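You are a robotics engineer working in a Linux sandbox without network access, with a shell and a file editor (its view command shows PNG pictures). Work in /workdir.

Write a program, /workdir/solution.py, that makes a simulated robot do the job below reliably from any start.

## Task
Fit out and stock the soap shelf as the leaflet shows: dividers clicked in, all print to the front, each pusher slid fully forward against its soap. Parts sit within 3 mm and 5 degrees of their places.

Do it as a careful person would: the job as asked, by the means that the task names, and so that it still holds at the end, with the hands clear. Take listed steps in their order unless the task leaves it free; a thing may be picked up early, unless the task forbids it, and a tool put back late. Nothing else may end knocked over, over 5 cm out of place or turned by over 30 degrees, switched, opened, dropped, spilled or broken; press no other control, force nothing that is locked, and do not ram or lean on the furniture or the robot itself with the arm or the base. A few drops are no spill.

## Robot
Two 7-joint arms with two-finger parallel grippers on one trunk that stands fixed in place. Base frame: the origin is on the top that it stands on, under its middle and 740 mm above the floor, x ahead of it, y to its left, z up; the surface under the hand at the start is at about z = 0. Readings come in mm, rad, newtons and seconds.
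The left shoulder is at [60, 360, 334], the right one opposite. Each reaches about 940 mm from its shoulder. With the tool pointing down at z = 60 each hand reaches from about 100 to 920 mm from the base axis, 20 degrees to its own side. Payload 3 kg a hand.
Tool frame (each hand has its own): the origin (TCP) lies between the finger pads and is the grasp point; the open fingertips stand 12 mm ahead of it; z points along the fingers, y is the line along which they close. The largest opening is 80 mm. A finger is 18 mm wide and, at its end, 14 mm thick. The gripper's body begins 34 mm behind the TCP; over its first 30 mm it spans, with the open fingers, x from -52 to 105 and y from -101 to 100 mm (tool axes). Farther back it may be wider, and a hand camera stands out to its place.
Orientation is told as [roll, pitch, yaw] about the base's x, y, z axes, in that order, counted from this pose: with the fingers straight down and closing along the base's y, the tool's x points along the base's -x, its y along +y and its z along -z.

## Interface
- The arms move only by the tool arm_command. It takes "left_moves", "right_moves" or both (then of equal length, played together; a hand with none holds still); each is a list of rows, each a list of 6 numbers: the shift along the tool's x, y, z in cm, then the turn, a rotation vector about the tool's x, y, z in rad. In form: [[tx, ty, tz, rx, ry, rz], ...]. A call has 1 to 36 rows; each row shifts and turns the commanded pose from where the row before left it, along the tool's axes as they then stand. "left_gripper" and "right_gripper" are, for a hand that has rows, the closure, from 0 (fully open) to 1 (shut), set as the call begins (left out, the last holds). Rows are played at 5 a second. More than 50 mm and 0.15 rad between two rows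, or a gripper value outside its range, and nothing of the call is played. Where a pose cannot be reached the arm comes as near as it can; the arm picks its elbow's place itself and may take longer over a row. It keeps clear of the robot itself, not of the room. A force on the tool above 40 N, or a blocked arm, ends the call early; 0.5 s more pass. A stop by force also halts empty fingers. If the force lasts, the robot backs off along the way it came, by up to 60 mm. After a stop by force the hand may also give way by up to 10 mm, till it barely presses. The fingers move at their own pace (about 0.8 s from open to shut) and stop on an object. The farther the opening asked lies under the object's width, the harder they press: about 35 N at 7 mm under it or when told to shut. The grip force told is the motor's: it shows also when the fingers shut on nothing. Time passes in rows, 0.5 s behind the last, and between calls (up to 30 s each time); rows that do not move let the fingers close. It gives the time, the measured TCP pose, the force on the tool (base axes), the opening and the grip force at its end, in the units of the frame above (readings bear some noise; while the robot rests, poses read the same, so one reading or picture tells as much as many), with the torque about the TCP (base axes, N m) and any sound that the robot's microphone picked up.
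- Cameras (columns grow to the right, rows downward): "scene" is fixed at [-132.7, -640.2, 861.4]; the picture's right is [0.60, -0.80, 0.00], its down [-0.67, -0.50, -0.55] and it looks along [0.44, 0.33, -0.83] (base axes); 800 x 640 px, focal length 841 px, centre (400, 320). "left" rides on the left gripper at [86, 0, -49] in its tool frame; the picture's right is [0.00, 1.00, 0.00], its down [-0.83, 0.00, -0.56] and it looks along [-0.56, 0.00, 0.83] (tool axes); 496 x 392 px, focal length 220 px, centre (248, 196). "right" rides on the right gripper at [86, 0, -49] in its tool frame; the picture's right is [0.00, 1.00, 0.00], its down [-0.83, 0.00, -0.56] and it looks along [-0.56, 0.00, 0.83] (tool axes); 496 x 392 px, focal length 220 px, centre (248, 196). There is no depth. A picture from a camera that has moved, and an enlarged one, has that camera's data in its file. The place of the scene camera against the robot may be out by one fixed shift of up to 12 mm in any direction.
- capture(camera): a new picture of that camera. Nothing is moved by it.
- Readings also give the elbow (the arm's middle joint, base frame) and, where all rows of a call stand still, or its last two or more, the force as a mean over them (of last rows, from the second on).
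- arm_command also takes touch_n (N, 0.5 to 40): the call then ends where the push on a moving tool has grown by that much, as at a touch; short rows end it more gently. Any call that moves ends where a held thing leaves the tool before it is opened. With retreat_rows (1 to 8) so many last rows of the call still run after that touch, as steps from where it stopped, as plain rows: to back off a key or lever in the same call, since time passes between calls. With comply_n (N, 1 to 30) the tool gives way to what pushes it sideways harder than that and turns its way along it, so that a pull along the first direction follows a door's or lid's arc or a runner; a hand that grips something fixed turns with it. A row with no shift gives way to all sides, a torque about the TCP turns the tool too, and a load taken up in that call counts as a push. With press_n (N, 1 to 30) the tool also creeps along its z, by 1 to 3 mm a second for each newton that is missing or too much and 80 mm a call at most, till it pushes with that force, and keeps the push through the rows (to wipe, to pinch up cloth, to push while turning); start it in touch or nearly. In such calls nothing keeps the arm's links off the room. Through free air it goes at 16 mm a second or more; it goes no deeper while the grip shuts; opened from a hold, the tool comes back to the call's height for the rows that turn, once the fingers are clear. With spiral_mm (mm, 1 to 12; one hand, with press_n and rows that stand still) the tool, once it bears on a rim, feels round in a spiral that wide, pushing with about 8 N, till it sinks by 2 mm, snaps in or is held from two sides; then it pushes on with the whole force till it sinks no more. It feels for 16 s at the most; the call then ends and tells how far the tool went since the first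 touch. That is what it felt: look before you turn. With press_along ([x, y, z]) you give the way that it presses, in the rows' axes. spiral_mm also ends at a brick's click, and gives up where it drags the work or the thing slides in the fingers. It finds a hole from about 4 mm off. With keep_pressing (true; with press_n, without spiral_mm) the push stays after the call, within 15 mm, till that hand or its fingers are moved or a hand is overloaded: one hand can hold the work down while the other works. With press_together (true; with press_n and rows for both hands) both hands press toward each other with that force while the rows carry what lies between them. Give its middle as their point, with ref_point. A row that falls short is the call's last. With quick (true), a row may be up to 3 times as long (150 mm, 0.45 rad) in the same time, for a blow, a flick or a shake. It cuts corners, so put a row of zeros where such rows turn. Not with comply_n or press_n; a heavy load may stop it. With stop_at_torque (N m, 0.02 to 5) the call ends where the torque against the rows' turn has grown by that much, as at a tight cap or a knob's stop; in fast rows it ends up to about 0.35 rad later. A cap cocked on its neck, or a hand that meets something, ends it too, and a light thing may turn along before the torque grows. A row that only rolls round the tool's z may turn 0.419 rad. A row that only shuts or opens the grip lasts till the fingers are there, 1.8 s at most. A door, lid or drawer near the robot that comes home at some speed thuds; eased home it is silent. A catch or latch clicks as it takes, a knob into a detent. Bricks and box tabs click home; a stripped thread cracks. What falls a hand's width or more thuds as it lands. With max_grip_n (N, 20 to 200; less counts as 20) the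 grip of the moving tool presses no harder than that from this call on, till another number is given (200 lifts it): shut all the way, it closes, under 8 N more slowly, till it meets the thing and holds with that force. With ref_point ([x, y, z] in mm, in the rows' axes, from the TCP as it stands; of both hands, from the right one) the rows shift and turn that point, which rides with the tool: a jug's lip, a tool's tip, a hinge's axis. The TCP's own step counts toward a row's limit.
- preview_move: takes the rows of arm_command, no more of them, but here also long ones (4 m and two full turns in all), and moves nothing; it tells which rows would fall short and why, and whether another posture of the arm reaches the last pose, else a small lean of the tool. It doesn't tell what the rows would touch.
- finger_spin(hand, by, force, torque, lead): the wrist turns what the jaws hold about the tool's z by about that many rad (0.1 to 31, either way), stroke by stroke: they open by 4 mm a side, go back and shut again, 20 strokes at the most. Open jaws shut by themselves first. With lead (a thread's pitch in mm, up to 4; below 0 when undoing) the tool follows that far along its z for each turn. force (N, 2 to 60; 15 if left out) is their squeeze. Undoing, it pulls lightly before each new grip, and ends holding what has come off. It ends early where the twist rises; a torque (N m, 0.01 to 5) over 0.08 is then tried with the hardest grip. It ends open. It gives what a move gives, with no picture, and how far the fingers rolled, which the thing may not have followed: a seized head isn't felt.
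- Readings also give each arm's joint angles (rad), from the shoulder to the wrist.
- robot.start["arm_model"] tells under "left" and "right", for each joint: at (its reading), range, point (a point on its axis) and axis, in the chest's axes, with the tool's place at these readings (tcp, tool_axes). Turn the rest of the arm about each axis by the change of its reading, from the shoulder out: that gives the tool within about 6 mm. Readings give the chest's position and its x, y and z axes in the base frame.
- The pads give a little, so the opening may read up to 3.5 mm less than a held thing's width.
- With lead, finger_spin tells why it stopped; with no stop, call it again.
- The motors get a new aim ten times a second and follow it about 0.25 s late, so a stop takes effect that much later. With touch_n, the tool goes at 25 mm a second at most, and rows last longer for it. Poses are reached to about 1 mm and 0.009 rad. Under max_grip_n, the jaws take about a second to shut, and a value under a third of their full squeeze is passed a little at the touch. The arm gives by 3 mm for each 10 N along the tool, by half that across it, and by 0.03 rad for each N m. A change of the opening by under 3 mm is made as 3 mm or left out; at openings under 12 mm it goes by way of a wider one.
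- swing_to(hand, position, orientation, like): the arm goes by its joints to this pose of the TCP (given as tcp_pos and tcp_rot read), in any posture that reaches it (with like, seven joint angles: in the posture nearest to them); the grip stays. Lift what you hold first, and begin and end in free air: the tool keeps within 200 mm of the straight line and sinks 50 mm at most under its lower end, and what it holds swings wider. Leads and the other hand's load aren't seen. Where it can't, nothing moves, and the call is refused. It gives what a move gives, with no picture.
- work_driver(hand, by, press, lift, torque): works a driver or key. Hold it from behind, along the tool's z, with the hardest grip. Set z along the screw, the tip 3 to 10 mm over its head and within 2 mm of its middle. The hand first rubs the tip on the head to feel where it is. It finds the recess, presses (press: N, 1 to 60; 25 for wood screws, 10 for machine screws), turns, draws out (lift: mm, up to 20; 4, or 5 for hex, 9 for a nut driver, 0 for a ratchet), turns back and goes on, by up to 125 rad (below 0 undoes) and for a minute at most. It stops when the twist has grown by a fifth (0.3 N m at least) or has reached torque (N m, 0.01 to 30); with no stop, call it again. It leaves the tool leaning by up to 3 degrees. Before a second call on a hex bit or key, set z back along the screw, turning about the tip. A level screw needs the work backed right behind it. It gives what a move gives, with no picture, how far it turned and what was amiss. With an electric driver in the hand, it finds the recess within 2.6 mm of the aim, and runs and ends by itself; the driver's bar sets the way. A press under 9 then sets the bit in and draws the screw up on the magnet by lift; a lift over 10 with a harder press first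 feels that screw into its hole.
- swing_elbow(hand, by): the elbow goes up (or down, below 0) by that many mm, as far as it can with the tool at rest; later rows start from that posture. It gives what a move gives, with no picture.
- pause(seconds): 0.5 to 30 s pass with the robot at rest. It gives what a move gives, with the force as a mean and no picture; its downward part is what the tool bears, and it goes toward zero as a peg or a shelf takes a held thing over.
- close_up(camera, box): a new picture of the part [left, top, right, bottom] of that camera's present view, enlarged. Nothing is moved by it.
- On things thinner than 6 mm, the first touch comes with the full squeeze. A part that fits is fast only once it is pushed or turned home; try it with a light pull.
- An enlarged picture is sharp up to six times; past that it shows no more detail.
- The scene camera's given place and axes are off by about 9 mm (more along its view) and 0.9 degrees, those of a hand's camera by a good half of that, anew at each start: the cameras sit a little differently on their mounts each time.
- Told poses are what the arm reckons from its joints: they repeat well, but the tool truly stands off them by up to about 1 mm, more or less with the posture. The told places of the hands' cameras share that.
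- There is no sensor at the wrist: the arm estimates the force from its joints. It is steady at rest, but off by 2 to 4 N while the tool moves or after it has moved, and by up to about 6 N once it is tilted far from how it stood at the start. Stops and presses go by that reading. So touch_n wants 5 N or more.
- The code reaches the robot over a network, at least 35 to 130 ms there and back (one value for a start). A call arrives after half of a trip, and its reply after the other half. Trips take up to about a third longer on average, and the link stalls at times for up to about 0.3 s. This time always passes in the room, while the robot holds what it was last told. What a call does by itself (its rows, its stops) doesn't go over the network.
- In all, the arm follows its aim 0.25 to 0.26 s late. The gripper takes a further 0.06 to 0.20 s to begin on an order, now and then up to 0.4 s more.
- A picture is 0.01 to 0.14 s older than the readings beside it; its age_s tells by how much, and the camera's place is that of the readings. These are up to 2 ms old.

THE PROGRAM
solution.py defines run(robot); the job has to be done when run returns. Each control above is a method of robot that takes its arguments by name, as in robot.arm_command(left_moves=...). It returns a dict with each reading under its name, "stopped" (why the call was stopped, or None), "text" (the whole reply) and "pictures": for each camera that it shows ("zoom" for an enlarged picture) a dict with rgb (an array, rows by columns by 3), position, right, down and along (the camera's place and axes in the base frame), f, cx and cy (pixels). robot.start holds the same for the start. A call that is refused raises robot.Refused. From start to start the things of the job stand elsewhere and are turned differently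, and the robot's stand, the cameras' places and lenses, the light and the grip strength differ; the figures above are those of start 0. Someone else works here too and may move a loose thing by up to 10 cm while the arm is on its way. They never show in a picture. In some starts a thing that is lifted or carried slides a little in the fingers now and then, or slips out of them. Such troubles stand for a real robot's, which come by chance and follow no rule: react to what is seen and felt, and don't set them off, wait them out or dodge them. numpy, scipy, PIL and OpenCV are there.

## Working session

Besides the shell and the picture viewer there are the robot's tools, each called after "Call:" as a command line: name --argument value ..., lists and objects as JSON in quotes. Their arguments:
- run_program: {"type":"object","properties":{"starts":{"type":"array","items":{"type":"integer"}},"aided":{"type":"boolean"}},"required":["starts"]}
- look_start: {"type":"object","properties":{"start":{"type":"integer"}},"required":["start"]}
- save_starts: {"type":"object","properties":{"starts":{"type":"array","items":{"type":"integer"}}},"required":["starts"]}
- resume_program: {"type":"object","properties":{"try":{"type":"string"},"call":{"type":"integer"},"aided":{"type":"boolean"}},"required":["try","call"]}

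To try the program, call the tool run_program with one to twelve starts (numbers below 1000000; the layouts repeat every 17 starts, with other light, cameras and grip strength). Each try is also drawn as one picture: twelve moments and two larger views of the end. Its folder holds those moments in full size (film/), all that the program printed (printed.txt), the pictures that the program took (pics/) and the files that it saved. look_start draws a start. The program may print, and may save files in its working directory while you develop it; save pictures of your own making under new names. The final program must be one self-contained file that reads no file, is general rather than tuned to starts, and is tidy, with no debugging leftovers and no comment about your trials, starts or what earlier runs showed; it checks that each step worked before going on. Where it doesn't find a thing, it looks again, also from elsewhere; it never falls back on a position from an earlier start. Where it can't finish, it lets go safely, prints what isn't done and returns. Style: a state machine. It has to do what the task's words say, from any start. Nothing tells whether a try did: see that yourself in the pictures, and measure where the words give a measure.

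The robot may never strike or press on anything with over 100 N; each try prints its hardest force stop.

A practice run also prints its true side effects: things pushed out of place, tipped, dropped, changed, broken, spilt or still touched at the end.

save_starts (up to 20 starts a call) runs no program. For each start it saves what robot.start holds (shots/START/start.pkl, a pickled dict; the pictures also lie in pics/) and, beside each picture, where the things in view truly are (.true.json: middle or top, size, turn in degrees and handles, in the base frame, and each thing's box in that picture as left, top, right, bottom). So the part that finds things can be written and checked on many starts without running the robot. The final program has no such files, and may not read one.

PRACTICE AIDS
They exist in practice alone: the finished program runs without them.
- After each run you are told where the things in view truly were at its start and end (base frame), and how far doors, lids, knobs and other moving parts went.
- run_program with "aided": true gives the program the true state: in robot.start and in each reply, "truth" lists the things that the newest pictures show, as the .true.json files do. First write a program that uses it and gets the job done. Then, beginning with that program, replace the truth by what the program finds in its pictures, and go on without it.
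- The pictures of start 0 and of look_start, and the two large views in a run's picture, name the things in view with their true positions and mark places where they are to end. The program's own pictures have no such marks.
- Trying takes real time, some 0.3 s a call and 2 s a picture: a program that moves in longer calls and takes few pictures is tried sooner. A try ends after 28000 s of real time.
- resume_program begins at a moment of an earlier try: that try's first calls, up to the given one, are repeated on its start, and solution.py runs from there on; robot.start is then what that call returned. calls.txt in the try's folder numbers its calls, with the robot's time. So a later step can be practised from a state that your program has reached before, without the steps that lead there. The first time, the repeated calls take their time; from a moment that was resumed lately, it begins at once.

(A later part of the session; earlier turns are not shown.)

Call:
run_program --starts '[64,66,67,68,69,70,72,74]' --aided true

```text
start 64: the program crashed; ended at 431 s after 254 calls; force stops 0; side effects: none; picture: runs/042_start64/film.png
truly, at the start (base frame, mm): front stop middle [364.0, -341.0, 27.0], turned -80.0 degrees; rose soap ticket middle [286.0, -355.0, 21.0], turned -80.0 degrees; rose soap box middle [269.0, 407.0, 44.0], turned -32.0 degrees; front stop middle [404.0, -335.0, 27.0], turned -80.0 degrees; lemon soap ticket middle [325.0, -348.0, 21.0], turned -80.0 degrees; lemon soap box middle [388.0, 247.0, 44.0], turned -172.0 degrees; lemon soap box middle [241.0, 313.0, 44.0], turned 116.0 degrees; front stop middle [443.0, -328.0, 27.0], turned -80.0 degrees; ocean soap ticket middle [246.0, -361.0, 21.0], turned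 -80.0 degrees; ocean soap box middle [164.0, 219.0, 44.0], turned 73.0 degrees; ocean soap box middle [431.0, 468.0, 44.0], turned -39.0 degrees; offer sign middle [583.0, 295.0, 82.0], turned -74.0 degrees; divider middle [307.0, -119.0, 30.0], turned -75.0 degrees; divider middle [317.0, -154.0, 30.0], turned -75.0 degrees; divider middle [326.0, -189.0, 30.0], turned -75.0 degrees; divider middle [335.0, -223.0, 30.0], turned -75.0 degrees
truly, at the end (base frame, mm): front stop middle [364.0, -341.0, 27.0], turned -80.0 degrees; rose soap ticket middle [286.0, -355.0, 21.0], turned -80.0 degrees; rose soap box middle [269.0, 407.0, 44.0], turned -32.0 degrees; front stop middle [404.0, -335.0, 27.0], turned -80.0 degrees; lemon soap ticket middle [325.0, -348.0, 21.0], turned -80.0 degrees; lemon soap box middle [388.0, 247.0, 44.0], turned -172.0 degrees; lemon soap box middle [241.0, 313.0, 44.0], turned 116.0 degrees; front stop middle [443.0, -328.0, 27.0], turned -80.0 degrees; ocean soap ticket middle [246.0, -361.0, 21.0], turned -80.0 degrees; ocean soap box middle [164.0, 219.0, 44.0], turned 73.0 degrees; ocean soap box middle [431.0, 468.0, 44.0], turned -39.0 degrees; offer sign middle [583.0, 295.0, 82.0], turned -74.0 degrees; divider middle [350.0, 18.0, 38.0], turned -90.0 degrees; divider middle [349.0, 84.0, 38.0], turned -90.0 degrees; divider middle [349.0, 150.0, 38.0], turned -90.0 degrees; divider middle [464.0, 31.0, 17.0], turned 0.0 degrees
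no grip serves for the divider
Not done: divider, front stop, front stop, front stop, first rose soap, first lemon soap, first ocean soap, second rose soap, second lemon soap, second ocean soap, rose pusher, lemon pusher, ocean pusher, rose ticket, ocean ticket, lemon ticket, sign
Traceback (most recent call last):
  File "solution.py", line 2720, in run
    if 'drop' in DEV.opts: raise SystemError('probe')
                           ^^^^^^^^^^^^^^^^^^^^^^^^^^
SystemError: probe

start 66: the program crashed; ended at 1388 s after 928 calls; force stops 0; side effects: none; picture: runs/042_start66/film.png
truly, at the start (base frame, mm): front stop middle [370.0, -336.0, 27.0], turned -91.0 degrees; rose soap ticket middle [290.0, -335.0, 21.0], turned -91.0 degrees; rose soap box middle [517.0, 379.0, 44.0], turned 168.0 degrees; rose soap box middle [253.0, 456.0, 44.0], turned 87.0 degrees; front stop middle [410.0, -337.0, 27.0], turned -91.0 degrees; lemon soap ticket middle [330.0, -335.0, 21.0], turned -91.0 degrees; lemon soap box middle [295.0, 267.0, 44.0], turned 107.0 degrees; lemon soap box middle [369.0, 454.0, 44.0], turned 124.0 degrees; front stop middle [450.0, -337.0, 27.0], turned -91.0 degrees; ocean soap ticket middle [250.0, -334.0, 21.0], turned -91.0 degrees; ocean soap box middle [399.0, 167.0, 44.0], turned 103.0 degrees; ocean soap box middle [171.0, 71.0, 44.0], turned 132.0 degrees; offer sign middle [451.0, 285.0, 82.0], turned -90.0 degrees; divider middle [318.0, -153.0, 30.0], turned -93.0 degrees; divider middle [316.0, -189.0, 30.0], turned -93.0 degrees; divider middle [314.0, -225.0, 30.0], turned -93.0 degrees
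truly, at the end (base frame, mm): front stop middle [273.0, -65.0, 35.0], turned -90.0 degrees; rose soap ticket middle [234.0, 66.0, 29.0], turned -90.0 degrees; rose soap box middle [294.0, 67.0, 60.0], turned -90.0 degrees; rose soap box middle [326.0, 66.0, 60.0], turned -90.0 degrees; front stop middle [272.0, 66.0, 35.0], turned -89.0 degrees; lemon soap ticket middle [235.0, 1.0, 29.0], turned -90.0 degrees; lemon soap box middle [294.0, 1.0, 60.0], turned -90.0 degrees; lemon soap box middle [326.0, -1.0, 60.0], turned -90.0 degrees; front stop middle [271.0, 1.0, 35.0], turned -90.0 degrees; ocean soap ticket middle [234.0, -66.0, 29.0], turned -90.0 degrees; ocean soap box middle [294.0, -66.0, 60.0], turned -90.0 degrees; ocean soap box middle [326.0, -65.0, 60.0], turned -90.0 degrees; offer sign middle [450.0, 285.0, 82.0], turned -90.0 degrees; divider middle [350.0, -99.0, 38.0], turned -90.0 degrees; divider middle [350.0, -33.0, 38.0], turned -90.0 degrees; divider middle [350.0, 33.0, 38.0], turned -90.0 degrees
no grip serves for the lemon ticket
Not done: lemon ticket, sign
Traceback (most recent call last):
  File "solution.py", line 2720, in run
    if 'drop' in DEV.opts: raise SystemError('probe')
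                           ^^^^^^^^^^^^^^^^^^^^^^^^^^
SystemError: probe

start 67: the program crashed; ended at 760 s after 495 calls; force stops 0; side effects: ps divider1 is still touched; picture: runs/042_start67/film.png
truly, at the start (base frame, mm): front stop middle [338.0, -241.0, 27.0], turned -96.0 degrees; rose soap ticket middle [259.0, -233.0, 21.0], turned -96.0 degrees; rose soap box middle [307.0, 527.0, 44.0], turned -30.0 degrees; rose soap box middle [122.0, 154.0, 44.0], turned 170.0 degrees; front stop middle [378.0, -245.0, 27.0], turned -96.0 degrees; lemon soap ticket middle [298.0, -237.0, 21.0], turned -96.0 degrees; lemon soap box middle [271.0, 427.0, 44.0], turned 128.0 degrees; lemon soap box middle [232.0, 316.0, 44.0], turned 32.0 degrees; front stop middle [418.0, -249.0, 27.0], turned -96.0 degrees; ocean soap ticket middle [219.0, -229.0, 21.0], turned -96.0 degrees; ocean soap box middle [404.0, 317.0, 44.0], turned -131.0 degrees; ocean soap box middle [531.0, 450.0, 44.0], turned -24.0 degrees; offer sign middle [449.0, 474.0, 82.0], turned -92.0 degrees; divider middle [318.0, -39.0, 30.0], turned -90.0 degrees; divider middle [318.0, -75.0, 30.0], turned -90.0 degrees; divider middle [318.0, -111.0, 30.0], turned -90.0 degrees
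truly, at the end (base frame, mm): front stop middle [338.0, -241.0, 27.0], turned -96.0 degrees; rose soap ticket middle [259.0, -233.0, 21.0], turned -96.0 degrees; rose soap box middle [307.0, 527.0, 44.0], turned -30.0 degrees; rose soap box middle [122.0, 154.0, 44.0], turned 170.0 degrees; front stop middle [378.0, -245.0, 27.0], turned -96.0 degrees; lemon soap ticket middle [298.0, -237.0, 21.0], turned -96.0 degrees; lemon soap box middle [271.0, 427.0, 44.0], turned 128.0 degrees; lemon soap box middle [232.0, 316.0, 44.0], turned 32.0 degrees; front stop middle [418.0, -249.0, 27.0], turned -96.0 degrees; ocean soap ticket middle [219.0, -229.0, 21.0], turned -96.0 degrees; ocean soap box middle [404.0, 317.0, 44.0], turned -131.0 degrees; ocean soap box middle [531.0, 450.0, 44.0], turned -24.0 degrees; offer sign middle [449.0, 474.0, 82.0], turned -92.0 degrees; divider middle [349.0, 118.0, 38.0], turned -90.0 degrees; divider middle [312.0, 650.0, 368.0], turned 137.0 degrees; divider middle [349.0, 184.0, 38.0], turned -90.0 degrees
the divider is not to be found
Not done: divider, front stop, front stop, front stop, first rose soap, first lemon soap, first ocean soap, second rose soap, second lemon soap, second ocean soap, rose pusher, lemon pusher, ocean pusher, rose ticket, ocean ticket, lemon ticket, sign
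Traceback (most recent call last):
  File "solution.py", line 2720, in run
    if 'drop' in DEV.opts: raise SystemError('probe')
                           ^^^^^^^^^^^^^^^^^^^^^^^^^^
SystemError: probe

start 68: the program crashed; ended at 1834 s after 1227 calls; force stops 0; side effects: none; picture: runs/042_start68/film.png
truly, at the start (base frame, mm): front stop middle [377.0, -555.0, 27.0], turned -102.0 degrees; rose soap ticket middle [299.0, -538.0, 21.0], turned -102.0 degrees; rose soap box middle [108.0, 199.0, 44.0], turned -106.0 degrees; rose soap box middle [516.0, -218.0, 44.0], turned -89.0 degrees; front stop middle [416.0, -564.0, 27.0], turned -102.0 degrees; lemon soap ticket middle [338.0, -547.0, 21.0], turned -102.0 degrees; lemon soap box middle [490.0, 290.0, 44.0], turned -176.0 degrees; lemon soap box middle [328.0, 23.0, 44.0], turned 43.0 degrees; front stop middle [456.0, -573.0, 27.0], turned -102.0 degrees; ocean soap ticket middle [260.0, -530.0, 21.0], turned -102.0 degrees; ocean soap box middle [315.0, 109.0, 44.0], turned -62.0 degrees; ocean soap box middle [560.0, 169.0, 44.0], turned 121.0 degrees; offer sign middle [425.0, 129.0, 82.0], turned -86.0 degrees; divider middle [371.0, -327.0, 30.0], turned -89.0 degrees; divider middle [371.0, -363.0, 30.0], turned -89.0 degrees; divider middle [372.0, -399.0, 30.0], turned -89.0 degrees
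truly, at the end (base frame, mm): front stop middle [273.0, -84.0, 35.0], turned 90.0 degrees; rose soap ticket middle [234.0, -84.0, 29.0], turned -90.0 degrees; rose soap box middle [326.0, -84.0, 60.0], turned -90.0 degrees; rose soap box middle [294.0, -84.0, 60.0], turned -90.0 degrees; front stop middle [273.0, -150.0, 35.0], turned -90.0 degrees; lemon soap ticket middle [233.0, -150.0, 29.0], turned -90.0 degrees; lemon soap box middle [294.0, -150.0, 60.0], turned -90.0 degrees; lemon soap box middle [326.0, -150.0, 60.0], turned -90.0 degrees; front stop middle [273.0, -216.0, 35.0], turned -90.0 degrees; ocean soap ticket middle [233.0, -216.0, 29.0], turned -90.0 degrees; ocean soap box middle [326.0, -216.0, 60.0], turned -90.0 degrees; ocean soap box middle [294.0, -216.0, 60.0], turned -90.0 degrees; offer sign middle [434.0, -150.0, 90.0], turned -90.0 degrees; divider middle [350.0, -249.0, 38.0], turned -90.0 degrees; divider middle [350.0, -183.0, 38.0], turned -90.0 degrees; divider middle [350.0, -117.0, 38.0], turned -90.0 degrees
The shelf is fitted out and stocked.
Traceback (most recent call last):
  File "solution.py", line 2720, in run
    if 'drop' in DEV.opts: raise SystemError('probe')
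                           ^^^^^^^^^^^^^^^^^^^^^^^^^^
SystemError: probe

start 69: the program crashed; ended at 1540 s after 996 calls; force stops 0; side effects: none; picture: runs/042_start69/film.png
truly, at the start (base frame, mm): front stop middle [367.0, -438.0, 27.0], turned -81.0 degrees; rose soap ticket middle [288.0, -451.0, 21.0], turned -81.0 degrees; rose soap box middle [304.0, 142.0, 44.0], turned 93.0 degrees; rose soap box middle [162.0, 192.0, 44.0], turned 69.0 degrees; front stop middle [407.0, -432.0, 27.0], turned -81.0 degrees; lemon soap ticket middle [328.0, -444.0, 21.0], turned -81.0 degrees; lemon soap box middle [272.0, 298.0, 44.0], turned -121.0 degrees; lemon soap box middle [476.0, 396.0, 44.0], turned 169.0 degrees; front stop middle [446.0, -426.0, 27.0], turned -81.0 degrees; ocean soap ticket middle [248.0, -457.0, 21.0], turned -81.0 degrees; ocean soap box middle [495.0, 54.0, 44.0], turned -32.0 degrees; ocean soap box middle [234.0, 194.0, 44.0], turned -80.0 degrees; offer sign middle [423.0, 216.0, 82.0], turned -73.0 degrees; divider middle [316.0, -221.0, 30.0], turned -89.0 degrees; divider middle [316.0, -257.0, 30.0], turned -89.0 degrees; divider middle [317.0, -293.0, 30.0], turned -89.0 degrees
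truly, at the end (base frame, mm): front stop middle [272.0, 16.0, 35.0], turned -90.0 degrees; rose soap ticket middle [405.0, 116.0, 1.0], turned 78.0 degrees; rose soap box middle [293.0, 17.0, 60.0], turned -90.0 degrees; rose soap box middle [325.0, 16.0, 60.0], turned -90.0 degrees; front stop middle [273.0, -49.0, 35.0], turned 90.0 degrees; lemon soap ticket middle [328.0, -444.0, 21.0], turned -81.0 degrees; lemon soap box middle [325.0, -49.0, 60.0], turned -90.0 degrees; lemon soap box middle [293.0, -50.0, 60.0], turned -90.0 degrees; front stop middle [273.0, -115.0, 35.0], turned -90.0 degrees; ocean soap ticket middle [234.0, -115.0, 29.0], turned -90.0 degrees; ocean soap box middle [326.0, -115.0, 60.0], turned -90.0 degrees; ocean soap box middle [294.0, -116.0, 60.0], turned -90.0 degrees; offer sign middle [423.0, 216.0, 82.0], turned -73.0 degrees; divider middle [350.0, -149.0, 38.0], turned -90.0 degrees; divider middle [349.0, -83.0, 38.0], turned -90.0 degrees; divider middle [349.0, -17.0, 38.0], turned -90.0 degrees
no grip serves for the rose ticket
Not done: rose ticket, lemon ticket, sign
Traceback (most recent call last):
  File "solution.py", line 2720, in run
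    if 'drop' in DEV.opts: raise SystemError('probe')
                           ^^^^^^^^^^^^^^^^^^^^^^^^^^
SystemError: probe

start 70: the program crashed; ended at 2160 s after 1435 calls; force stops 0; side effects: none; picture: runs/042_start70/film.png
truly, at the start (base frame, mm): front stop middle [344.0, -533.0, 27.0], turned -83.0 degrees; rose soap ticket middle [265.0, -542.0, 21.0], turned -83.0 degrees; rose soap box middle [92.0, 58.0, 44.0], turned 6.0 degrees; front stop middle [384.0, -528.0, 27.0], turned -83.0 degrees; lemon soap ticket middle [304.0, -538.0, 21.0], turned -83.0 degrees; lemon soap box middle [551.0, 92.0, 44.0], turned -23.0 degrees; lemon soap box middle [159.0, 181.0, 44.0], turned -73.0 degrees; front stop middle [423.0, -523.0, 27.0], turned -83.0 degrees; ocean soap ticket middle [225.0, -547.0, 21.0], turned -83.0 degrees; ocean soap box middle [102.0, -69.0, 44.0], turned 146.0 degrees; offer sign middle [435.0, 105.0, 82.0], turned -101.0 degrees; divider middle [310.0, -310.0, 30.0], turned -94.0 degrees; divider middle [308.0, -345.0, 30.0], turned -94.0 degrees; divider middle [305.0, -381.0, 30.0], turned -94.0 degrees; divider middle [302.0, -417.0, 30.0], turned -94.0 degrees; ticket holder middle [324.0, -535.0, 8.0], turned -83.0 degrees
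truly, at the end (base frame, mm): rose soap ticket middle [234.0, -84.0, 29.0], turned -90.0 degrees; rose soap box middle [293.0, -84.0, 60.0], turned -90.0 degrees; rose soap box middle [325.0, -83.0, 60.0], turned -90.0 degrees; lemon soap box middle [293.0, -149.0, 60.0], turned -90.0 degrees; lemon soap box middle [325.0, -150.0, 60.0], turned -90.0 degrees; front stop middle [273.0, -216.0, 35.0], turned -90.0 degrees; ocean soap ticket middle [235.0, -217.0, 28.0], turned -90.0 degrees; ocean soap box middle [294.0, -215.0, 60.0], turned -90.0 degrees; ocean soap box middle [326.0, -216.0, 60.0], turned -90.0 degrees; offer sign middle [500.0, -120.0, 59.0], turned -91.0 degrees; divider middle [350.0, -249.0, 38.0], turned -90.0 degrees; divider middle [350.0, -183.0, 38.0], turned -90.0 degrees; divider middle [349.0, -51.0, 38.0], turned -90.0 degrees; divider middle [349.0, -117.0, 38.0], turned -90.0 degrees; ticket holder middle [324.0, -535.0, 8.0], turned -83.0 degrees
truly, parts that move: middle pusher slides from 0 (shut) to 118 (open) mm: 0 at the start, 0 to 0 on the way, 0 at the end; right pusher slides from 0 (shut) to 118 (open) mm: 0 at the start, 0 to 0 on the way, 0 at the end; left pusher slides from 0 (shut) to 118 (open) mm: 0 at the start, 0 to 0 on the way, 0 at the end
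the sign is not to be found
Not done: sign
Traceback (most recent call last):
  File "solution.py", line 2720, in run
    if 'drop' in DEV.opts: raise SystemError('probe')
                           ^^^^^^^^^^^^^^^^^^^^^^^^^^
SystemError: probe

start 72: the program crashed; ended at 872 s after 541 calls; force stops 0; side effects: none; picture: runs/042_start72/film.png
truly, at the start (base frame, mm): front stop middle [273.0, -568.0, 27.0], turned -94.0 degrees; rose soap ticket middle [193.0, -563.0, 21.0], turned -94.0 degrees; rose soap box middle [94.0, -22.0, 44.0], turned -69.0 degrees; rose soap box middle [448.0, -151.0, 44.0], turned 131.0 degrees; front stop middle [313.0, -571.0, 27.0], turned -94.0 degrees; lemon soap ticket middle [233.0, -566.0, 21.0], turned -94.0 degrees; lemon soap box middle [174.0, 104.0, 44.0], turned -87.0 degrees; lemon soap box middle [282.0, 248.0, 44.0], turned 13.0 degrees; front stop middle [353.0, -574.0, 27.0], turned -94.0 degrees; ocean soap ticket middle [153.0, -560.0, 21.0], turned -94.0 degrees; ocean soap box middle [197.0, 178.0, 44.0], turned -162.0 degrees; ocean soap box middle [410.0, 244.0, 44.0], turned 101.0 degrees; offer sign middle [423.0, 81.0, 82.0], turned -97.0 degrees; divider middle [343.0, -366.0, 30.0], turned -99.0 degrees; divider middle [338.0, -401.0, 30.0], turned -99.0 degrees; divider middle [332.0, -437.0, 30.0], turned -99.0 degrees
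truly, at the end (base frame, mm): front stop middle [223.0, -200.0, 35.0], turned -90.0 degrees; rose soap ticket middle [193.0, -561.0, 21.0], turned -95.0 degrees; rose soap box middle [94.0, -22.0, 44.0], turned -69.0 degrees; rose soap box middle [449.0, -150.0, 44.0], turned 131.0 degrees; front stop middle [222.0, -133.0, 35.0], turned -90.0 degrees; lemon soap ticket middle [232.0, -565.0, 21.0], turned -95.0 degrees; lemon soap box middle [174.0, 104.0, 44.0], turned -87.0 degrees; lemon soap box middle [282.0, 248.0, 44.0], turned 13.0 degrees; front stop middle [459.0, -238.0, 2.0], turned 94.0 degrees; ocean soap ticket middle [153.0, -558.0, 21.0], turned -95.0 degrees; ocean soap box middle [197.0, 178.0, 44.0], turned -162.0 degrees; ocean soap box middle [410.0, 244.0, 44.0], turned 101.0 degrees; offer sign middle [423.0, 81.0, 82.0], turned -97.0 degrees; divider middle [300.0, -101.0, 38.0], turned -90.0 degrees; divider middle [300.0, -167.0, 38.0], turned 90.0 degrees; divider middle [300.0, -299.0, 38.0], turned -90.0 degrees
no grip serves for the front stop
Not done: front stop, first rose soap, first lemon soap, first ocean soap, second rose soap, second lemon soap, second ocean soap, rose pusher, lemon pusher, ocean pusher, rose ticket, ocean ticket, lemon ticket, sign
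Traceback (most recent call last):
  File "solution.py", line 2720, in run
    if 'drop' in DEV.opts: raise SystemError('probe')
                           ^^^^^^^^^^^^^^^^^^^^^^^^^^
SystemError: probe

start 74: the program crashed; ended at 4617 s after 2767 calls; force stops 0; side effects: none; picture: runs/042_start74/film.png
truly, at the start (base frame, mm): front stop middle [258.0, -587.0, 27.0], turned -77.0 degrees; rose soap ticket middle [180.0, -604.0, 21.0], turned -77.0 degrees; front stop middle [297.0, -578.0, 27.0], turned -77.0 degrees; lemon soap ticket middle [219.0, -595.0, 21.0], turned -77.0 degrees; lemon soap box middle [484.0, -8.0, 44.0], turned -103.0 degrees; front stop middle [336.0, -569.0, 27.0], turned -77.0 degrees; ocean soap ticket middle [141.0, -613.0, 21.0], turned -77.0 degrees; ocean soap box middle [92.0, 29.0, 44.0], turned -53.0 degrees; ocean soap box middle [80.0, 129.0, 44.0], turned -92.0 degrees; offer sign middle [376.0, 111.0, 82.0], turned -85.0 degrees; divider middle [309.0, -376.0, 30.0], turned -91.0 degrees; divider middle [309.0, -412.0, 30.0], turned -91.0 degrees; divider middle [309.0, -448.0, 30.0], turned -91.0 degrees; divider middle [308.0, -484.0, 30.0], turned -91.0 degrees; divider holder middle [309.0, -430.0, 6.0], turned -91.0 degrees; leaflet middle [562.0, -333.0, 133.0], turned -92.0 degrees
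truly, at the end (base frame, mm): rose soap ticket middle [185.0, -134.0, 29.0], turned -90.0 degrees; rose soap box middle [276.0, -134.0, 60.0], turned -90.0 degrees; rose soap box middle [244.0, -134.0, 60.0], turned -90.0 degrees; lemon soap ticket middle [186.0, -201.0, 28.0], turned -90.0 degrees; lemon soap box middle [277.0, -200.0, 60.0], turned -90.0 degrees; lemon soap box middle [245.0, -200.0, 60.0], turned -90.0 degrees; ocean soap ticket middle [183.0, -267.0, 28.0], turned -90.0 degrees; ocean soap box middle [245.0, -267.0, 60.0], turned -90.0 degrees; offer sign middle [410.0, -142.0, 46.0], turned -88.0 degrees; divider middle [300.0, -101.0, 38.0], turned -90.0 degrees; divider middle [300.0, -167.0, 38.0], turned -90.0 degrees; divider middle [301.0, -299.0, 38.0], turned -90.0 degrees; divider middle [301.0, -233.0, 38.0], turned -90.0 degrees; ticket holder middle [236.0, -592.0, 8.0], turned -79.0 degrees
truly, parts that move: left pusher slides from 0 (shut) to 118 (open) mm: -0 at the start, -0 to -0 on the way, 0 at the end; middle pusher slides from 0 (shut) to 118 (open) mm: 0 at the start, 0 to 0 on the way, 0 at the end; right pusher slides from 0 (shut) to 118 (open) mm: 0 at the start, 0 to 0 on the way, 0 at the end
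the sign has slipped out of the left hand
the sign has slipped out of the left hand
Not done: sign
Traceback (most recent call last):
  File "solution.py", line 2720, in run
    if 'drop' in DEV.opts: raise SystemError('probe')
                           ^^^^^^^^^^^^^^^^^^^^^^^^^^
SystemError: probe
```

```bash
cd /workdir; for s in 64 66 67 68 69 70 72; do echo == $s; grep -E "^INJECTED|^TROUBLE|^STUCK|^  found .*(divider|stop|ticket|sign|soap)|TRUE.*OFF" runs/042_start$s/log.txt | awk '/INJECTED|TROUBLE/{on=1} on' | sed -e 's/array//' | cut -c1-110 | head -32; done
```

```text
== 64
INJECTED DROP divider [496. -20. 268.]
TROUBLE the divider has slipped out of the left hand
   TRUE divider d [-145.7   66.   139.1] tilt 0 believed 60.8 OFF
  found divider (([480.7,  29.6,   5.9]), 91.0)
   TRUE divider d [-149.    73.1  132.4] tilt 0 believed 57.0 OFF
  found divider (([478.8,  31. ,   5.1]), 90.3)
STUCK no grip serves for the divider
== 66
INJECTED DROP front stop [ 343. -311.  262.]
TROUBLE the front stop has slipped out of the left hand
  found front stop (([ 290.8, -544.1,    1.5]), -147.8)
  found front stop (([ 290.2, -543.5,    1.5]), -123.7)
INJECTED DROP lemon soap [302. 257. 285.]
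TROUBLE the lemon soap has slipped out of the right hand
  found lemon soap (([335.5, 277.8,  16. ]), 109.8)
  found lemon soap (([334.9, 278.1,  16. ]), 166.5)
   TRUE rose soap d [-1.6  0.8 -1.9] tilt 1 believed 0.3 OFF
   TRUE rose ticket d [-3.  -0.5 -0.9] tilt 0 believed 0.1 OFF
   TRUE rose ticket d [-1.7 -0.8 -2. ] tilt 0 believed 0.1 OFF
TROUBLE the lemon ticket has slipped out of the left hand
   TRUE lemon ticket d [-2.9  0.4  0.3] tilt 4 believed 4.2 OFF
  found lemon ticket (([239.1,   0.7,  12.5]), 0.1)
  found lemon ticket (([234.2,   0.3,  14. ]), -0.4)
TROUBLE no grip has served for the lemon ticket
STUCK no grip serves for the lemon ticket
== 67
INJECTED DROP divider [402.   0. 279.]
TROUBLE the divider has slipped out of the left hand
  found divider (([375.7, -10.2,   8.2]), -11.2)
  found divider (([376.1, -10.1,   8.1]), -11.6)
TROUBLE the divider has slipped out of the left hand
  found divider (([317.9, -39.9,   4.7]), -0.0)
  found divider (([317.6, -40. ,   5. ]), 0.0)
TROUBLE the divider has slipped out of the right hand
STUCK the divider is not to be found
== 68
INJECTED DROP front stop [ 434. -286.  262.]
TROUBLE the front stop has slipped out of the right hand
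  found front stop (([529.4, -56.5,   0. ]), -21.4)
  found front stop (([529.4, -56.5,   0. ]), -21.8)
   TRUE front stop d [ 0.1 -1.7 -3.6] tilt 178 believed 0.0 OFF
TROUBLE the front stop did not go all the way in
   TRUE front stop d [-0.3 -2.1 -2.9] tilt 178 believed 0.3 OFF
INJECTED DROP ocean soap [548.  20. 235.]
TROUBLE the ocean soap has slipped out of the left hand
  found ocean soap (([505.8,  23. ,   0. ]), 120.1)
  found ocean soap (([506. ,  23.4,   0. ]), 120.7)
   TRUE rose soap d [ 0.5  0.7 -2.5] tilt 0 believed 0.5 OFF
INJECTED DROP rose ticket [ 336. -494.  174.]
TROUBLE the rose ticket has slipped out of the right hand
  found rose ticket (([ 381.4, -334.8,    6.1]), 105.4)
  found rose ticket (([ 381.1, -334.8,    4.9]), -19.7)
== 69
INJECTED DROP divider [ 353. -230.  252.]
TROUBLE the divider has slipped out of the left hand
  found divider (([ 335.7, -224.1,    9.3]), 13.8)
  found divider (([ 336.1, -224.3,    9.4]), 13.8)
INJECTED DROP front stop [ 402. -234.  218.]
TROUBLE the front stop has slipped out of the right hand
  found front stop (([ 475.1, -220.7,    1.5]), 85.3)
  found front stop (([ 433. , -202. ,    1.5]), -54.5)
INJECTED DROP lemon soap [294. 150. 260.]
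TROUBLE the lemon soap has slipped out of the right hand
  found lemon soap (([305.4, 202.5,  29. ]), 0.3)
  found lemon soap (([305. , 202.1,  29. ]), 0.4)
INJECTED DROP rose ticket [357. 115. 380.]
TROUBLE the rose ticket has slipped out of the right hand
  found rose ticket (([419.2, 112.7,   1.5]), 129.4)
  found rose ticket (([419.9, 112.5,   1.5]), -21.5)
   TRUE ocean ticket d [ 1.8  0.6 -1.7] tilt 0 believed 0.1 OFF
TROUBLE no grip has served for the rose ticket
STUCK no grip serves for the rose ticket
== 70
INJECTED DROP front stop [ 395. -486.  184.]
TROUBLE the front stop has slipped out of the right hand
  found front stop (([ 420.4, -417. ,    1.5]), -138.3)
  found front stop (([ 420.3, -417.1,    1.5]), -93.5)
   TRUE front stop d [ 0.2 -4.4 -6. ] tilt 177 believed 0.2 OFF
   TRUE ocean soap d [ 0.4  0.7 -2.7] tilt 0 believed 0.2 OFF
INJECTED DROP rose soap [265.  58. 270.]
TROUBLE the rose soap has slipped out of the right hand
  found rose soap (([277.8, 115.9,  29. ]), -42.9)
  found rose soap (([277.8, 115. ,  29. ]), -42.5)
TROUBLE the left hand did not get where it should
   TRUE rose ticket d [ 0.8 -0.8  2.9] tilt 77 believed 76.9 OFF
   TRUE rose ticket d [ 1.2 -1.1 -2.1] tilt 114 believed 114.3 OFF
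   TRUE ocean ticket d [-0.2 -1.1  2.9] tilt 77 believed 76.2 OFF
   TRUE ocean ticket d [ 1.2 -1.1 -2.6] tilt 114 believed 114.4 OFF
   TRUE ocean ticket d [ 0.3 -0.9  2.3] tilt 77 believed 76.1 OFF
   TRUE ocean ticket d [ 0.3 -1.7 -1.9] tilt 117 believed 117.3 OFF
   TRUE ocean ticket d [ 0.1 -0.1  2.7] tilt 82 believed 81.1 OFF
   TRUE ocean ticket d [-0.6 -1.1 -2.7] tilt 111 believed 111.7 OFF
TROUBLE the sign is not where it was
INJECTED DROP sign [506. -75. 342.]
TROUBLE the sign has slipped out of the left hand
   TRUE sign d [-9.2 -2.5 -8.9] tilt 46 believed 55.4 OFF
  found sign (([ 449.1, -110.3,   13.1]), 14.1)
   TRUE sign d [-29.1  -5.7 -12.1] tilt 46 believed 70.8 OFF
  found sign (([ 447.1, -109.5,   11.6]), 32.4)
   TRUE sign d [-28.   -5.5 -15.5] tilt 46 believed 71.7 OFF
  found sign (([ 449.1, -110.3,   14.5]), 34.8)
STUCK the sign is not to be found
== 72
INJECTED DROP divider [ 466. -138.  256.]
TROUBLE the divider has slipped out of the left hand
   TRUE divider d [ 0.  -3.9 -0.9] tilt 75 believed 76.1 OFF
  found divider (([486.8, -98.7,  58. ]), -110.6)
   TRUE divider d [-1.1 -3.3 -1.6] tilt 75 believed 74.5 OFF
  found divider (([485.4, -99.8,  57.7]), -110.5)
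   TRUE divider d [-2.  -3.3  0.1] tilt 76 believed 75.9 OFF
   TRUE divider d [ 1.6  0.3 -2.4] tilt 16 believed 17.0 OFF
   TRUE divider d [-1.8 -0.3 -1.8] tilt 0 believed 0.4 OFF
   TRUE divider d [  -2.8   36.  -122.3] tilt 0 believed 0.1 OFF
   TRUE divider d [  -0.7   65.6 -112.6] tilt 0 believed 0.1 OFF
   TRUE divider d [ -1.9  68.2 -25.4] tilt 0 believed 0.5 OFF
TROUBLE the shelf is not where it was
INJECTED DROP front stop [ 446. -198.  296.]
TROUBLE the front stop has slipped out of the right hand
  found front stop (([ 482.2, -236.1,    4.4]), -33.1)
  found front stop (([ 436.7, -240. ,    1.5]), -60.8)
   TRUE front stop d [ 0.5 -2.2 -2.1] tilt 1 believed 0.3 OFF
TROUBLE no grip has served for the front stop
STUCK no grip serves for the front stop
```

```bash
cd /workdir; n=$(grep -n "slipped out of the right" runs/042_start67/log.txt | head -1 | cut -d: -f1); sed -n "$((n-22)),$((n+8))p" runs/042_start67/log.txt | cut -c1-210; echo; grep -E "^INJECTED|^TROUBLE|^STUCK|plan sign|onward|^  found sign|TRUE sign" runs/042_start74/log.txt | awk '/INJECTED DROP sign/{on=1} on' | sed -e 's/array//' | cut -c1-150 | head -36
```

```text
== grasp  call 297 t=475 real=261
    glide r [353.8  18.6  40.9] err [-0.2 -0.3  0.1] [ 1. -0. -1.] F [ 0. -2.  2.] w 66.0  
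   fit 044 resting divider sup 0.87 n 212 d [ 0.11 -0.09  0.19] [-0.4 -1.3  1.9]
    glide r [354.1  19.7  32.2] err [-0.4 -0.6  0.4] [-2.  6. -3.] F [ 1. -2.  2.] w 66.0  
    glide r [354.4  20.9  21.8] err [0.1 0.4 3.2] [ 7. -0.  2.] F [ 1. -1.  0.] w 66.0 {'touch_n': 7} stopped in row 8 (right hand): TOUCH
   closed 50.4 [ 0.7 -1.1  0.4] [ 0.2  -0.7  -0.15  0.01 -0.   -0.  ]
    glide r [353.9  17.6  54.6] err [-0.3  0.1 -0.6] [0. 0. 0.] F [ 2. -2. -1.] w 50.4  
    glide r [353.7  16.5 149.4] err [-0.3  0.4  1. ] [-0. -0.  2.] F [ 1. -3. -2.] w 50.4  
== hold  call 304 t=488 real=265
   TRUE divider d [0.9 1.  0.7] tilt 83 believed 83.0 
   fit 045 held divider sup 0.90 n 185 d [-0.39 -0.05  0.62] [ 2.3  8.  -8.8]
  onward [('left', 'Z/y o21 l-24 a0', 0, 113)]
== hand_over  call 305 t=488 real=266
   meetings 15 [4.2, 4.1, 4.3, 3.6, 4.8, 4.1, 6.4, 6.1, 7.5, 3.8, 6.0, 5.2]
    swing r [419. -32. 174.] [ 0.33  0.03  0.4   2.57 -0.29  0.35 -1.2 ] dq 0.14  
    swing r [474. -92. 197.] [ 0.12 -0.01  0.45  2.55 -0.17  0.39 -0.73] dq 0.27  
    swing r [423. -79. 189.] [-0.63  0.12  1.11  2.44  0.67  0.89  0.96] dq 0.07  
   fit 046 offered divider sup 0.50 n 373 d [-2.49 -5.13 -0.71] [-133.8   40.3  -16.3]
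    glide l [399.9  27.2 340.9] err [0.1 0.4 0.1] [0. 7. 5.] F [-1. -0.  1.] w 17.6  
   fit 047 offered divider sup 0.59 n 355 d [ 1.22  2.86 -0.15] [ 66.4 -10.2 -25.5]
    glide l [413.3  13.3 316.9] err [ 0.4 -0.2  0.1] [-3.  1. -8.] F [-1. -0.  1.] w 17.6  
    glide l [424.6   1.7 292.9] err [-0.   0.1 -0.2] [-5.  0.  1.] F [-2.  1.  1.] w 17.6 {'touch_n': 7} 
TROUBLE the divider has slipped out of the right hand
PRINT the divider has slipped out of the right hand; trying again
== recover  call 322 t=513 real=279
    glide l [387.7  38.2 367.9] err [-0.4  0.4  0.5] [-4. -0.  2.] F [-2. -2. -0.] w 2.4  
    glide r [ 461.5 -102.7  314.4] err [ 0.5 -0.6 -0.6] [ 0. -0.  2.] F [-2. -1. -1.] w 0.4  
== next_step  call 324 t=520 real=281
== search  call 324 t=520 real=281
    swing r [463. -81. 324.] [-0.81  0.06  1.11  2.19  0.89  1.44  0.97] dq 0.10  
    swing r [475.  66. 231.] [ 0.96  0.39 -0.16  1.77 -0.02  1.24 -2.29] dq 0.06  

INJECTED DROP sign [ 453. -134.  350.]
TROUBLE the sign has slipped out of the left hand
```

View /workdir/runs/042_start67/film.png

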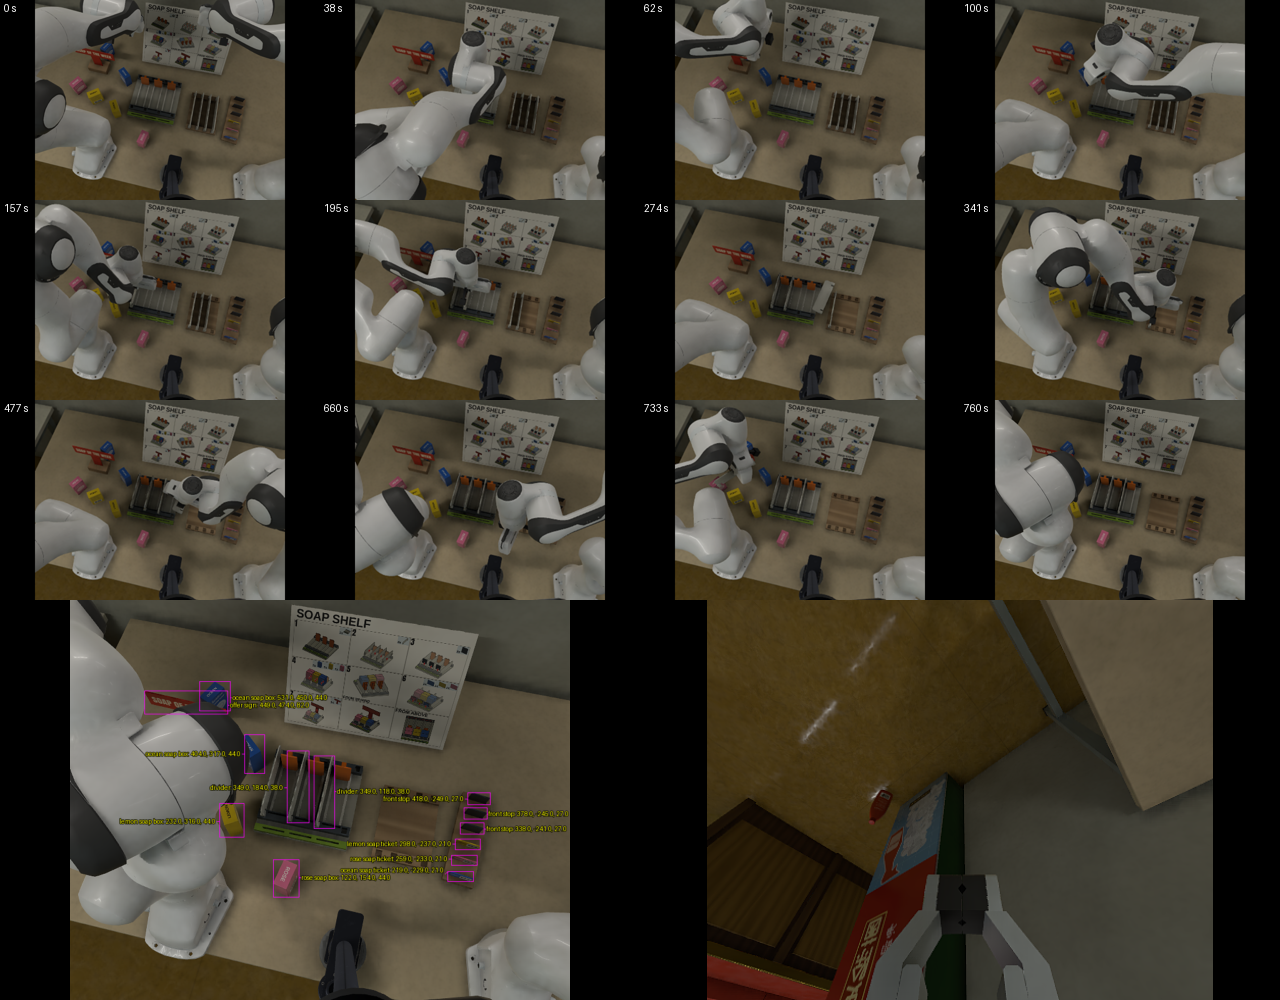

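```bash
cd /workdir; grep -aE "^INJECTED|^TROUBLE|^STUCK|plan sign|onward|^  found sign|TRUE sign" runs/042_start74/log.txt | sed -e 's/array//' | cut -c1-130 | uniq -c | tail -45
```

```text
      1 INJECTED DROP front stop [459. -86. 369.]
      1 TROUBLE the front stop has slipped out of the right hand
      1   onward [('left', 'Z/X o21 l0 a0', 0, 113)]
      1 INJECTED DROP ocean soap [194.  55. 195.]
      1 TROUBLE the ocean soap has slipped out of the left hand
      1   onward [('left', 'Z/x o24 l24 a0', 0, 109)]
      1   onward [('right', 'z/X o24 l0 a0', 0, 0), ('left', 'Z/X o17 l0 a0', 0, 109)]
      1   onward [('left', 'Z/X o17 l0 a0', 0, 109)]
      1   onward [('left', 'Y/Z o13 l0 a0', 0, 0), ('right', 'y/x o13 l0 a8', 0, 0), ('left', 'Z/y o5 l0 a6', 6, 61)]
      1   onward [('right', 'y/x o13 l0 a8', 0, 0), ('left', 'Z/y o5 l0 a6', 6, 61)]
      1   onward [('left', 'Z/y o5 l0 a6', 6, 61)]
      1 INJECTED DROP ocean ticket [436.  63. 260.]
      1 TROUBLE the ocean ticket has slipped out of the right hand
     25 TROUBLE the fingers did not close on the ocean ticket
      1   onward [('right', 'X/y o8 l0 a9', 0, 0), ('left', 'Z/y o5 l0 a6', 6, 61)]
      1   onward [('left', 'Z/y o5 l0 a6', 6, 61)]
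      1   plan sign [378. 124.] sign cost 0.4 [('left', 'Z/X o21 l0 a0', 0, 121), ('left', 'Z/X o21 l0 a0', 0, 113)]
      1 TROUBLE the sign is not where it was
      1   plan sign [374. 161.] sign cost 0.3 [('left', 'Z/X o21 l0 a0', 0, 121), ('left', 'Z/X o21 l0 a0', 0, 113)]
      1 INJECTED DROP sign [ 453. -134.  350.]
      1 TROUBLE the sign has slipped out of the left hand
```

View /workdir/runs/042_start74/film.png

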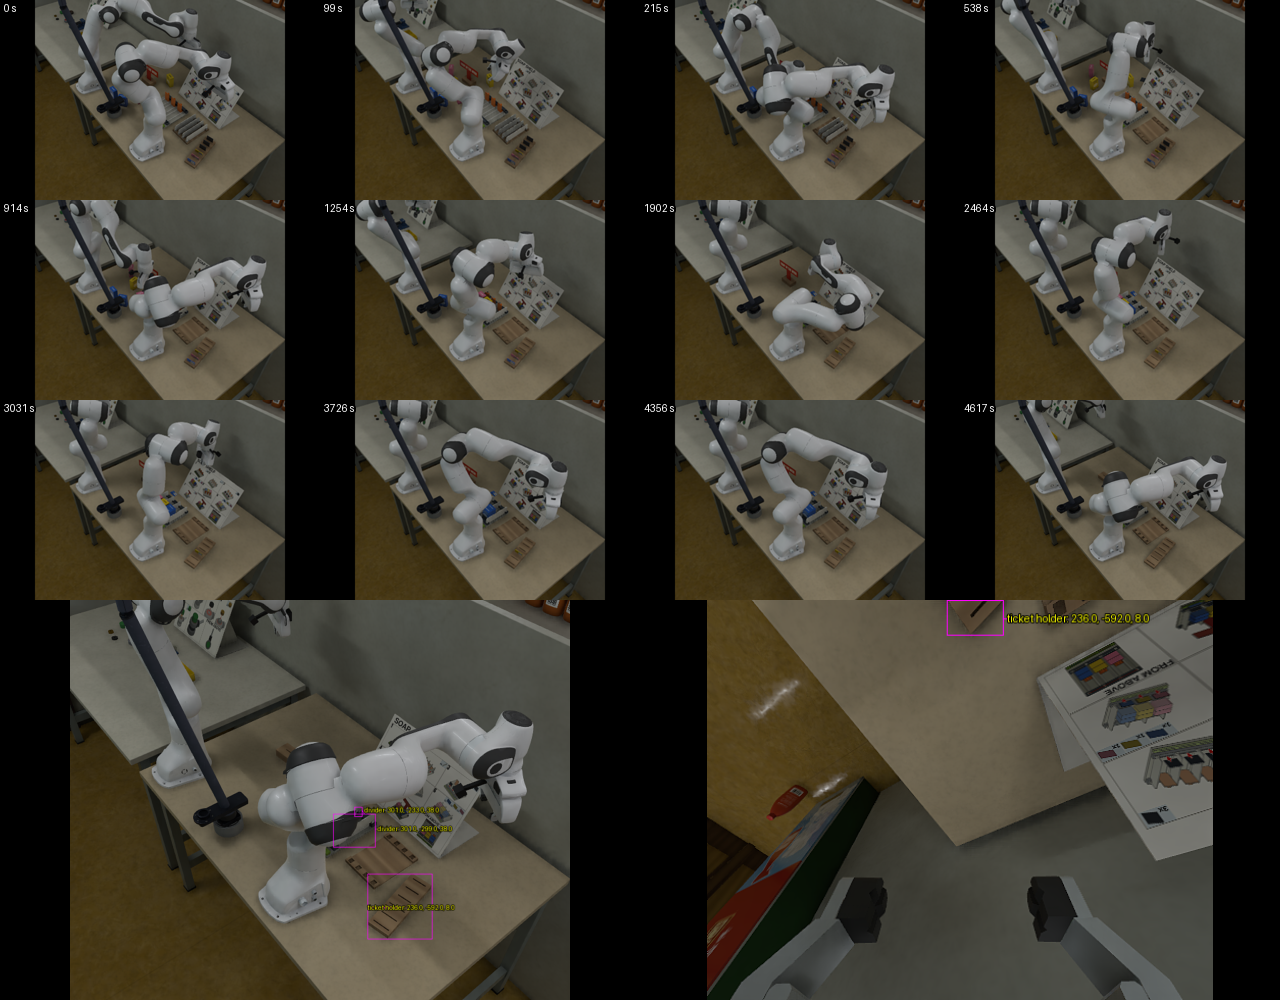

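```bash
cd /workdir; grep -aE "plan ocean ticket|   closed|^  found ocean ticket|touch_n': 7" runs/042_start74/log.txt | awk '/found ocean ticket/{on=1} on' | sed -e 's/array//; s/(right hand)//; s/{.touch_n.: 7}//' | grep -v "found" | cut -c1-150 | sed -n '1,24p;66,84p'; grep -ah -B1 "^   closed" runs/042_start{66,68,69,70}/log.txt | grep -A1 "stopped" | grep -v "^--" | cut -c1-150
```

```text
  plan ocean ticket [ 429. -100.] ocean ticket cost 38.4 [('left', 'x/z o2.6 l12 a-19', 0, 125), ('right', 'X/Y o8 l0 a-9', 0, 0), ('left', 'Z/Y o5 l-
    glide l [445.3 -79.   11. ] err [ 0.5 -4.7 12. ] [ 0. -7. -8.] F [-2.  3.  0.] w 49.4  the left forearm leant on something, up to 47 N | hardest p
   closed 0.0 [-0.8  3.   0.1] [ 6.41 -0.61 -7.32  0.   -0.    0.01]
    glide l [446.2 -83.6  23.7] err [0. 0. 0.] [0. 0. 0.] F [-1.  3. -1.] w 49.1  the left forearm leant on something, up to 14 N | hardest press of b
  plan ocean ticket [ 429. -101.] ocean ticket cost 36.0 [('left', 'x/z o2.6 l12 a-19', 0, 125), ('right', 'X/y o8 l0 a9', 0, 0), ('left', 'Z/y o5 l0 
    glide l [445.4 -78.9  11. ] err [ 0.3 -3.7 14.1] [-9. -8. -0.] F [-1.  2.  2.] w 49.1  the left forearm leant on something, up to 46 N | hardest p
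   closed 0.0 [-0.6  3.4  0. ] [ 6.03 -1.03 -9.44  0.01  0.01  0.  ]
    glide l [446.  -83.2  25. ] err [0. 0. 0.] [0. 0. 0.] F [-0.  4.  0.] w 49.0  the left forearm leant on something, up to 11 N | hardest press of b
  plan ocean ticket [ 427. -100.] ocean ticket cost 35.9 [('left', 'x/z o2.6 l12 a-19', 0, 125), ('right', 'X/y o8 l0 a9', 0, 0), ('left', 'Z/y o5 l0 
    glide l [445.1 -79.   11. ] err [ 0.7 -4.7 14.5] [-11.  -8.   4.] F [-1.  2. -0.] w 49.0  the left forearm leant on something, up to 46 N | hardes
   closed 0.0 [-1.   1.   0.4] [  6.93  -1.09 -11.09   0.01   0.01  -0.  ]
    glide l [445.8 -83.5  25.1] err [0. 0. 0.] [0. 0. 0.] F [-1.  2.  0.] w 49.4  the left forearm leant on something, up to 8 N | hardest press of ba
  plan ocean ticket [ 429. -101.] ocean ticket cost 36.0 [('left', 'x/z o2.6 l12 a-19', 0, 125), ('right', 'X/y o8 l0 a9', 0, 0), ('left', 'Z/y o5 l0 
    glide l [445.2 -79.   11. ] err [ 0.9 -4.1 13.3] [-8. -6. -4.] F [-2.  3.  0.] w 49.4  the left forearm leant on something, up to 46 N | hardest p
   closed 0.0 [0.1 2.2 1.3] [ 6.36 -1.63 -8.86  0.    0.01  0.01]
    glide l [446.4 -82.9  25. ] err [0. 0. 0.] [0. 0. 0.] F [-0.  2.  2.] w 49.0  the left forearm leant on something, up to 12 N | hardest press of b
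  plan ocean ticket [ 428. -100.] ocean ticket cost 35.9 [('left', 'x/Z o2.6 l-12 a19', 0, 125), ('right', 'X/y o8 l0 a9', 0, 0), ('left', 'Z/y o5 l0 
    glide l [445.5 -79.6  11. ] err [ 0.1 -2.3 12.7] [ 0. -5. -6.] F [ 1.  3. -1.] w 49.0  the left forearm leant on something, up to 51 N | hardest p
   closed 0.0 [-0.8  2.3  0.7] [-4.59  0.59 -8.42 -0.    0.    0.  ]
    glide l [445.5 -82.   24.1] err [0.  0.1 0. ] [0. 0. 0.] F [-1.  2. -0.] w 48.6  the left forearm leant on something, up to 14 N | hardest press o
  plan ocean ticket [ 429. -101.] ocean ticket cost 36.0 [('left', 'x/z o2.6 l12 a-19', 0, 125), ('right', 'X/y o8 l0 a9', 0, 0), ('left', 'Z/y o5 l0 
    glide l [445.1 -78.8  11. ] err [ 0.7 -3.7 13.5] [-8. -5. -3.] F [-2.  4.  1.] w 48.6  the left forearm leant on something, up to 43 N | hardest p
   closed 0.0 [-0.8  1.6 -0.9] [ 6.39 -0.33 -9.98  0.01  0.01  0.01]
    glide l [445.7 -82.7  24.6] err [0. 0. 0.] [0. 0. 0.] F [ 0.  2. -1.] w 48.8  the left forearm leant on something, up to 10 N | hardest press of b
    glide l [445.3 -78.9  11. ] err [ 0.5 -5.  12.9] [-4. -7. -5.] F [1. 4. 0.] w 49.1  the left forearm leant on something, up to 46 N | hardest pres
   closed 0.0 [-1.1  2.6  1.8] [ 6.21 -0.84 -8.08  0.    0.    0.01]
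    glide l [445.8 -84.   23.1] err [0. 0. 0.] [0. 0. 0.] F [-1.  3.  1.] w 49.0  the left forearm leant on something, up to 9 N | hardest press of ba
  plan ocean ticket [ 429. -100.] ocean ticket cost 35.9 [('left', 'x/z o2.6 l12 a-19', 0, 125), ('right', 'X/y o8 l0 a9', 0, 0), ('left', 'Z/y o5 l0 
    glide l [445. -79.  11.] err [ 0.7 -4.1 13.9] [-13.  -2.  -0.] F [-1.  3.  0.] w 49.0  the left forearm leant on something, up to 46 N | hardest p
   closed 0.0 [-0.6  1.7  1.6] [ 6.47 -0.84 -9.35  0.    0.01  0.  ]
    glide l [445.4 -83.5  24.4] err [0. 0. 0.] [0. 0. 0.] F [-0.  2.  1.] w 48.6  the left forearm leant on something, up to 8 N | hardest press of ba
  plan ocean ticket [ 427. -101.] ocean ticket cost 35.9 [('left', 'x/z o2.6 l12 a-19', 0, 125), ('right', 'X/y o8 l0 a9', 0, 0), ('left', 'Z/y o5 l0 
    glide l [445.2 -78.9  11. ] err [ 0.5 -5.  13.7] [-7. -7. -4.] F [-0.  1.  2.] w 48.6  the left forearm leant on something, up to 53 N | hardest p
   closed 0.0 [-0.5  1.7  2.4] [ 6.29 -0.27 -8.67 -0.    0.01  0.01]
    glide l [445.3 -83.5  24. ] err [0. 0. 0.] [0. 0. 0.] F [-1.  2.  2.] w 49.3  hardest press of base, trunk or arm so far: 53 N | stops so far: 19
  plan ocean ticket [ 428. -100.] ocean ticket cost 35.9 [('left', 'x/z o2.6 l12 a-19', 0, 125), ('right', 'X/y o8 l0 a9', 0, 0), ('left', 'Z/y o5 l0 
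    glide l [445. -79.  11.] err [ 1.2 -3.6 13.1] [-4. -7.  3.] F [-2.  3.  0.] w 49.3  the left forearm leant on something, up to 46 N | hardest pres
   closed 0.0 [-2.1  2.4  0.5] [ 5.78 -1.27 -9.7   0.01  0.01 -0.  ]
    glide l [445.8 -82.4  23.3] err [0. 0. 0.] [0. 0. 0.] F [-1.  2.  2.] w 48.6  the left forearm leant on something, up to 5 N | hardest press of ba
  plan ocean ticket [ 429. -100.] ocean ticket cost 36.0 [('left', 'x/z o2.6 l12 a-19', 0, 125), ('right', 'X/y o8 l0 a9', 0, 0), ('left', 'Z/y o5 l0 
    glide l [445.1 -78.8  11. ] err [ 1.5 -4.7 13.4] [-7. -6.  3.] F [-1.  3.  1.] w 48.6  the left forearm leant on something, up to 55 N | hardest p
   closed 0.0 [-0.8  1.8 -0.3] [ 6.29 -1.08 -8.67  0.    0.01 -0.  ]
    glide l [446.4 -83.7  24.2] err [0. 0. 0.] [0. 0. 0.] F [-1.  1. -0.] w 49.1  the left forearm leant on something, up to 9 N | hardest press of ba
    glide r [ 270.  -534.7   11. ] err [-0.1 -0.6  2.7] [-1.  2.  1.] F [ 0. -1.  2.] w 59.8 {'touch_n': 7} stopped in row 7 (right hand): TOUCH
   closed 42.8 [ 0.4 -1.1  1.2] [ 0.23  0.53  0.27 -0.   -0.   -0.  ]
    glide l [ 454.2 -210.     9.4] err [0.1 0.1 3. ] [ 2.  5. -6.] F [ 0.  0. -0.] w 59.7 {'touch_n': 7} stopped in row 8 (left hand): TOUCH
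   closed 43.0 [ 0.5 -0.3 -1. ] [ 0.11 -0.25  0.    0.   -0.01  0.01]
    glide r [ 433.7 -433.2   11. ] err [0.2 0.8 3.3] [-1. -4. -2.] F [-2. -0.  1.] w 60.5 {'touch_n': 7} stopped in row 7 (right hand): TOUCH
   closed 43.1 [-1.8 -0.6  0.6] [ 0.38  0.6  -0.38 -0.   -0.    0.  ]
```

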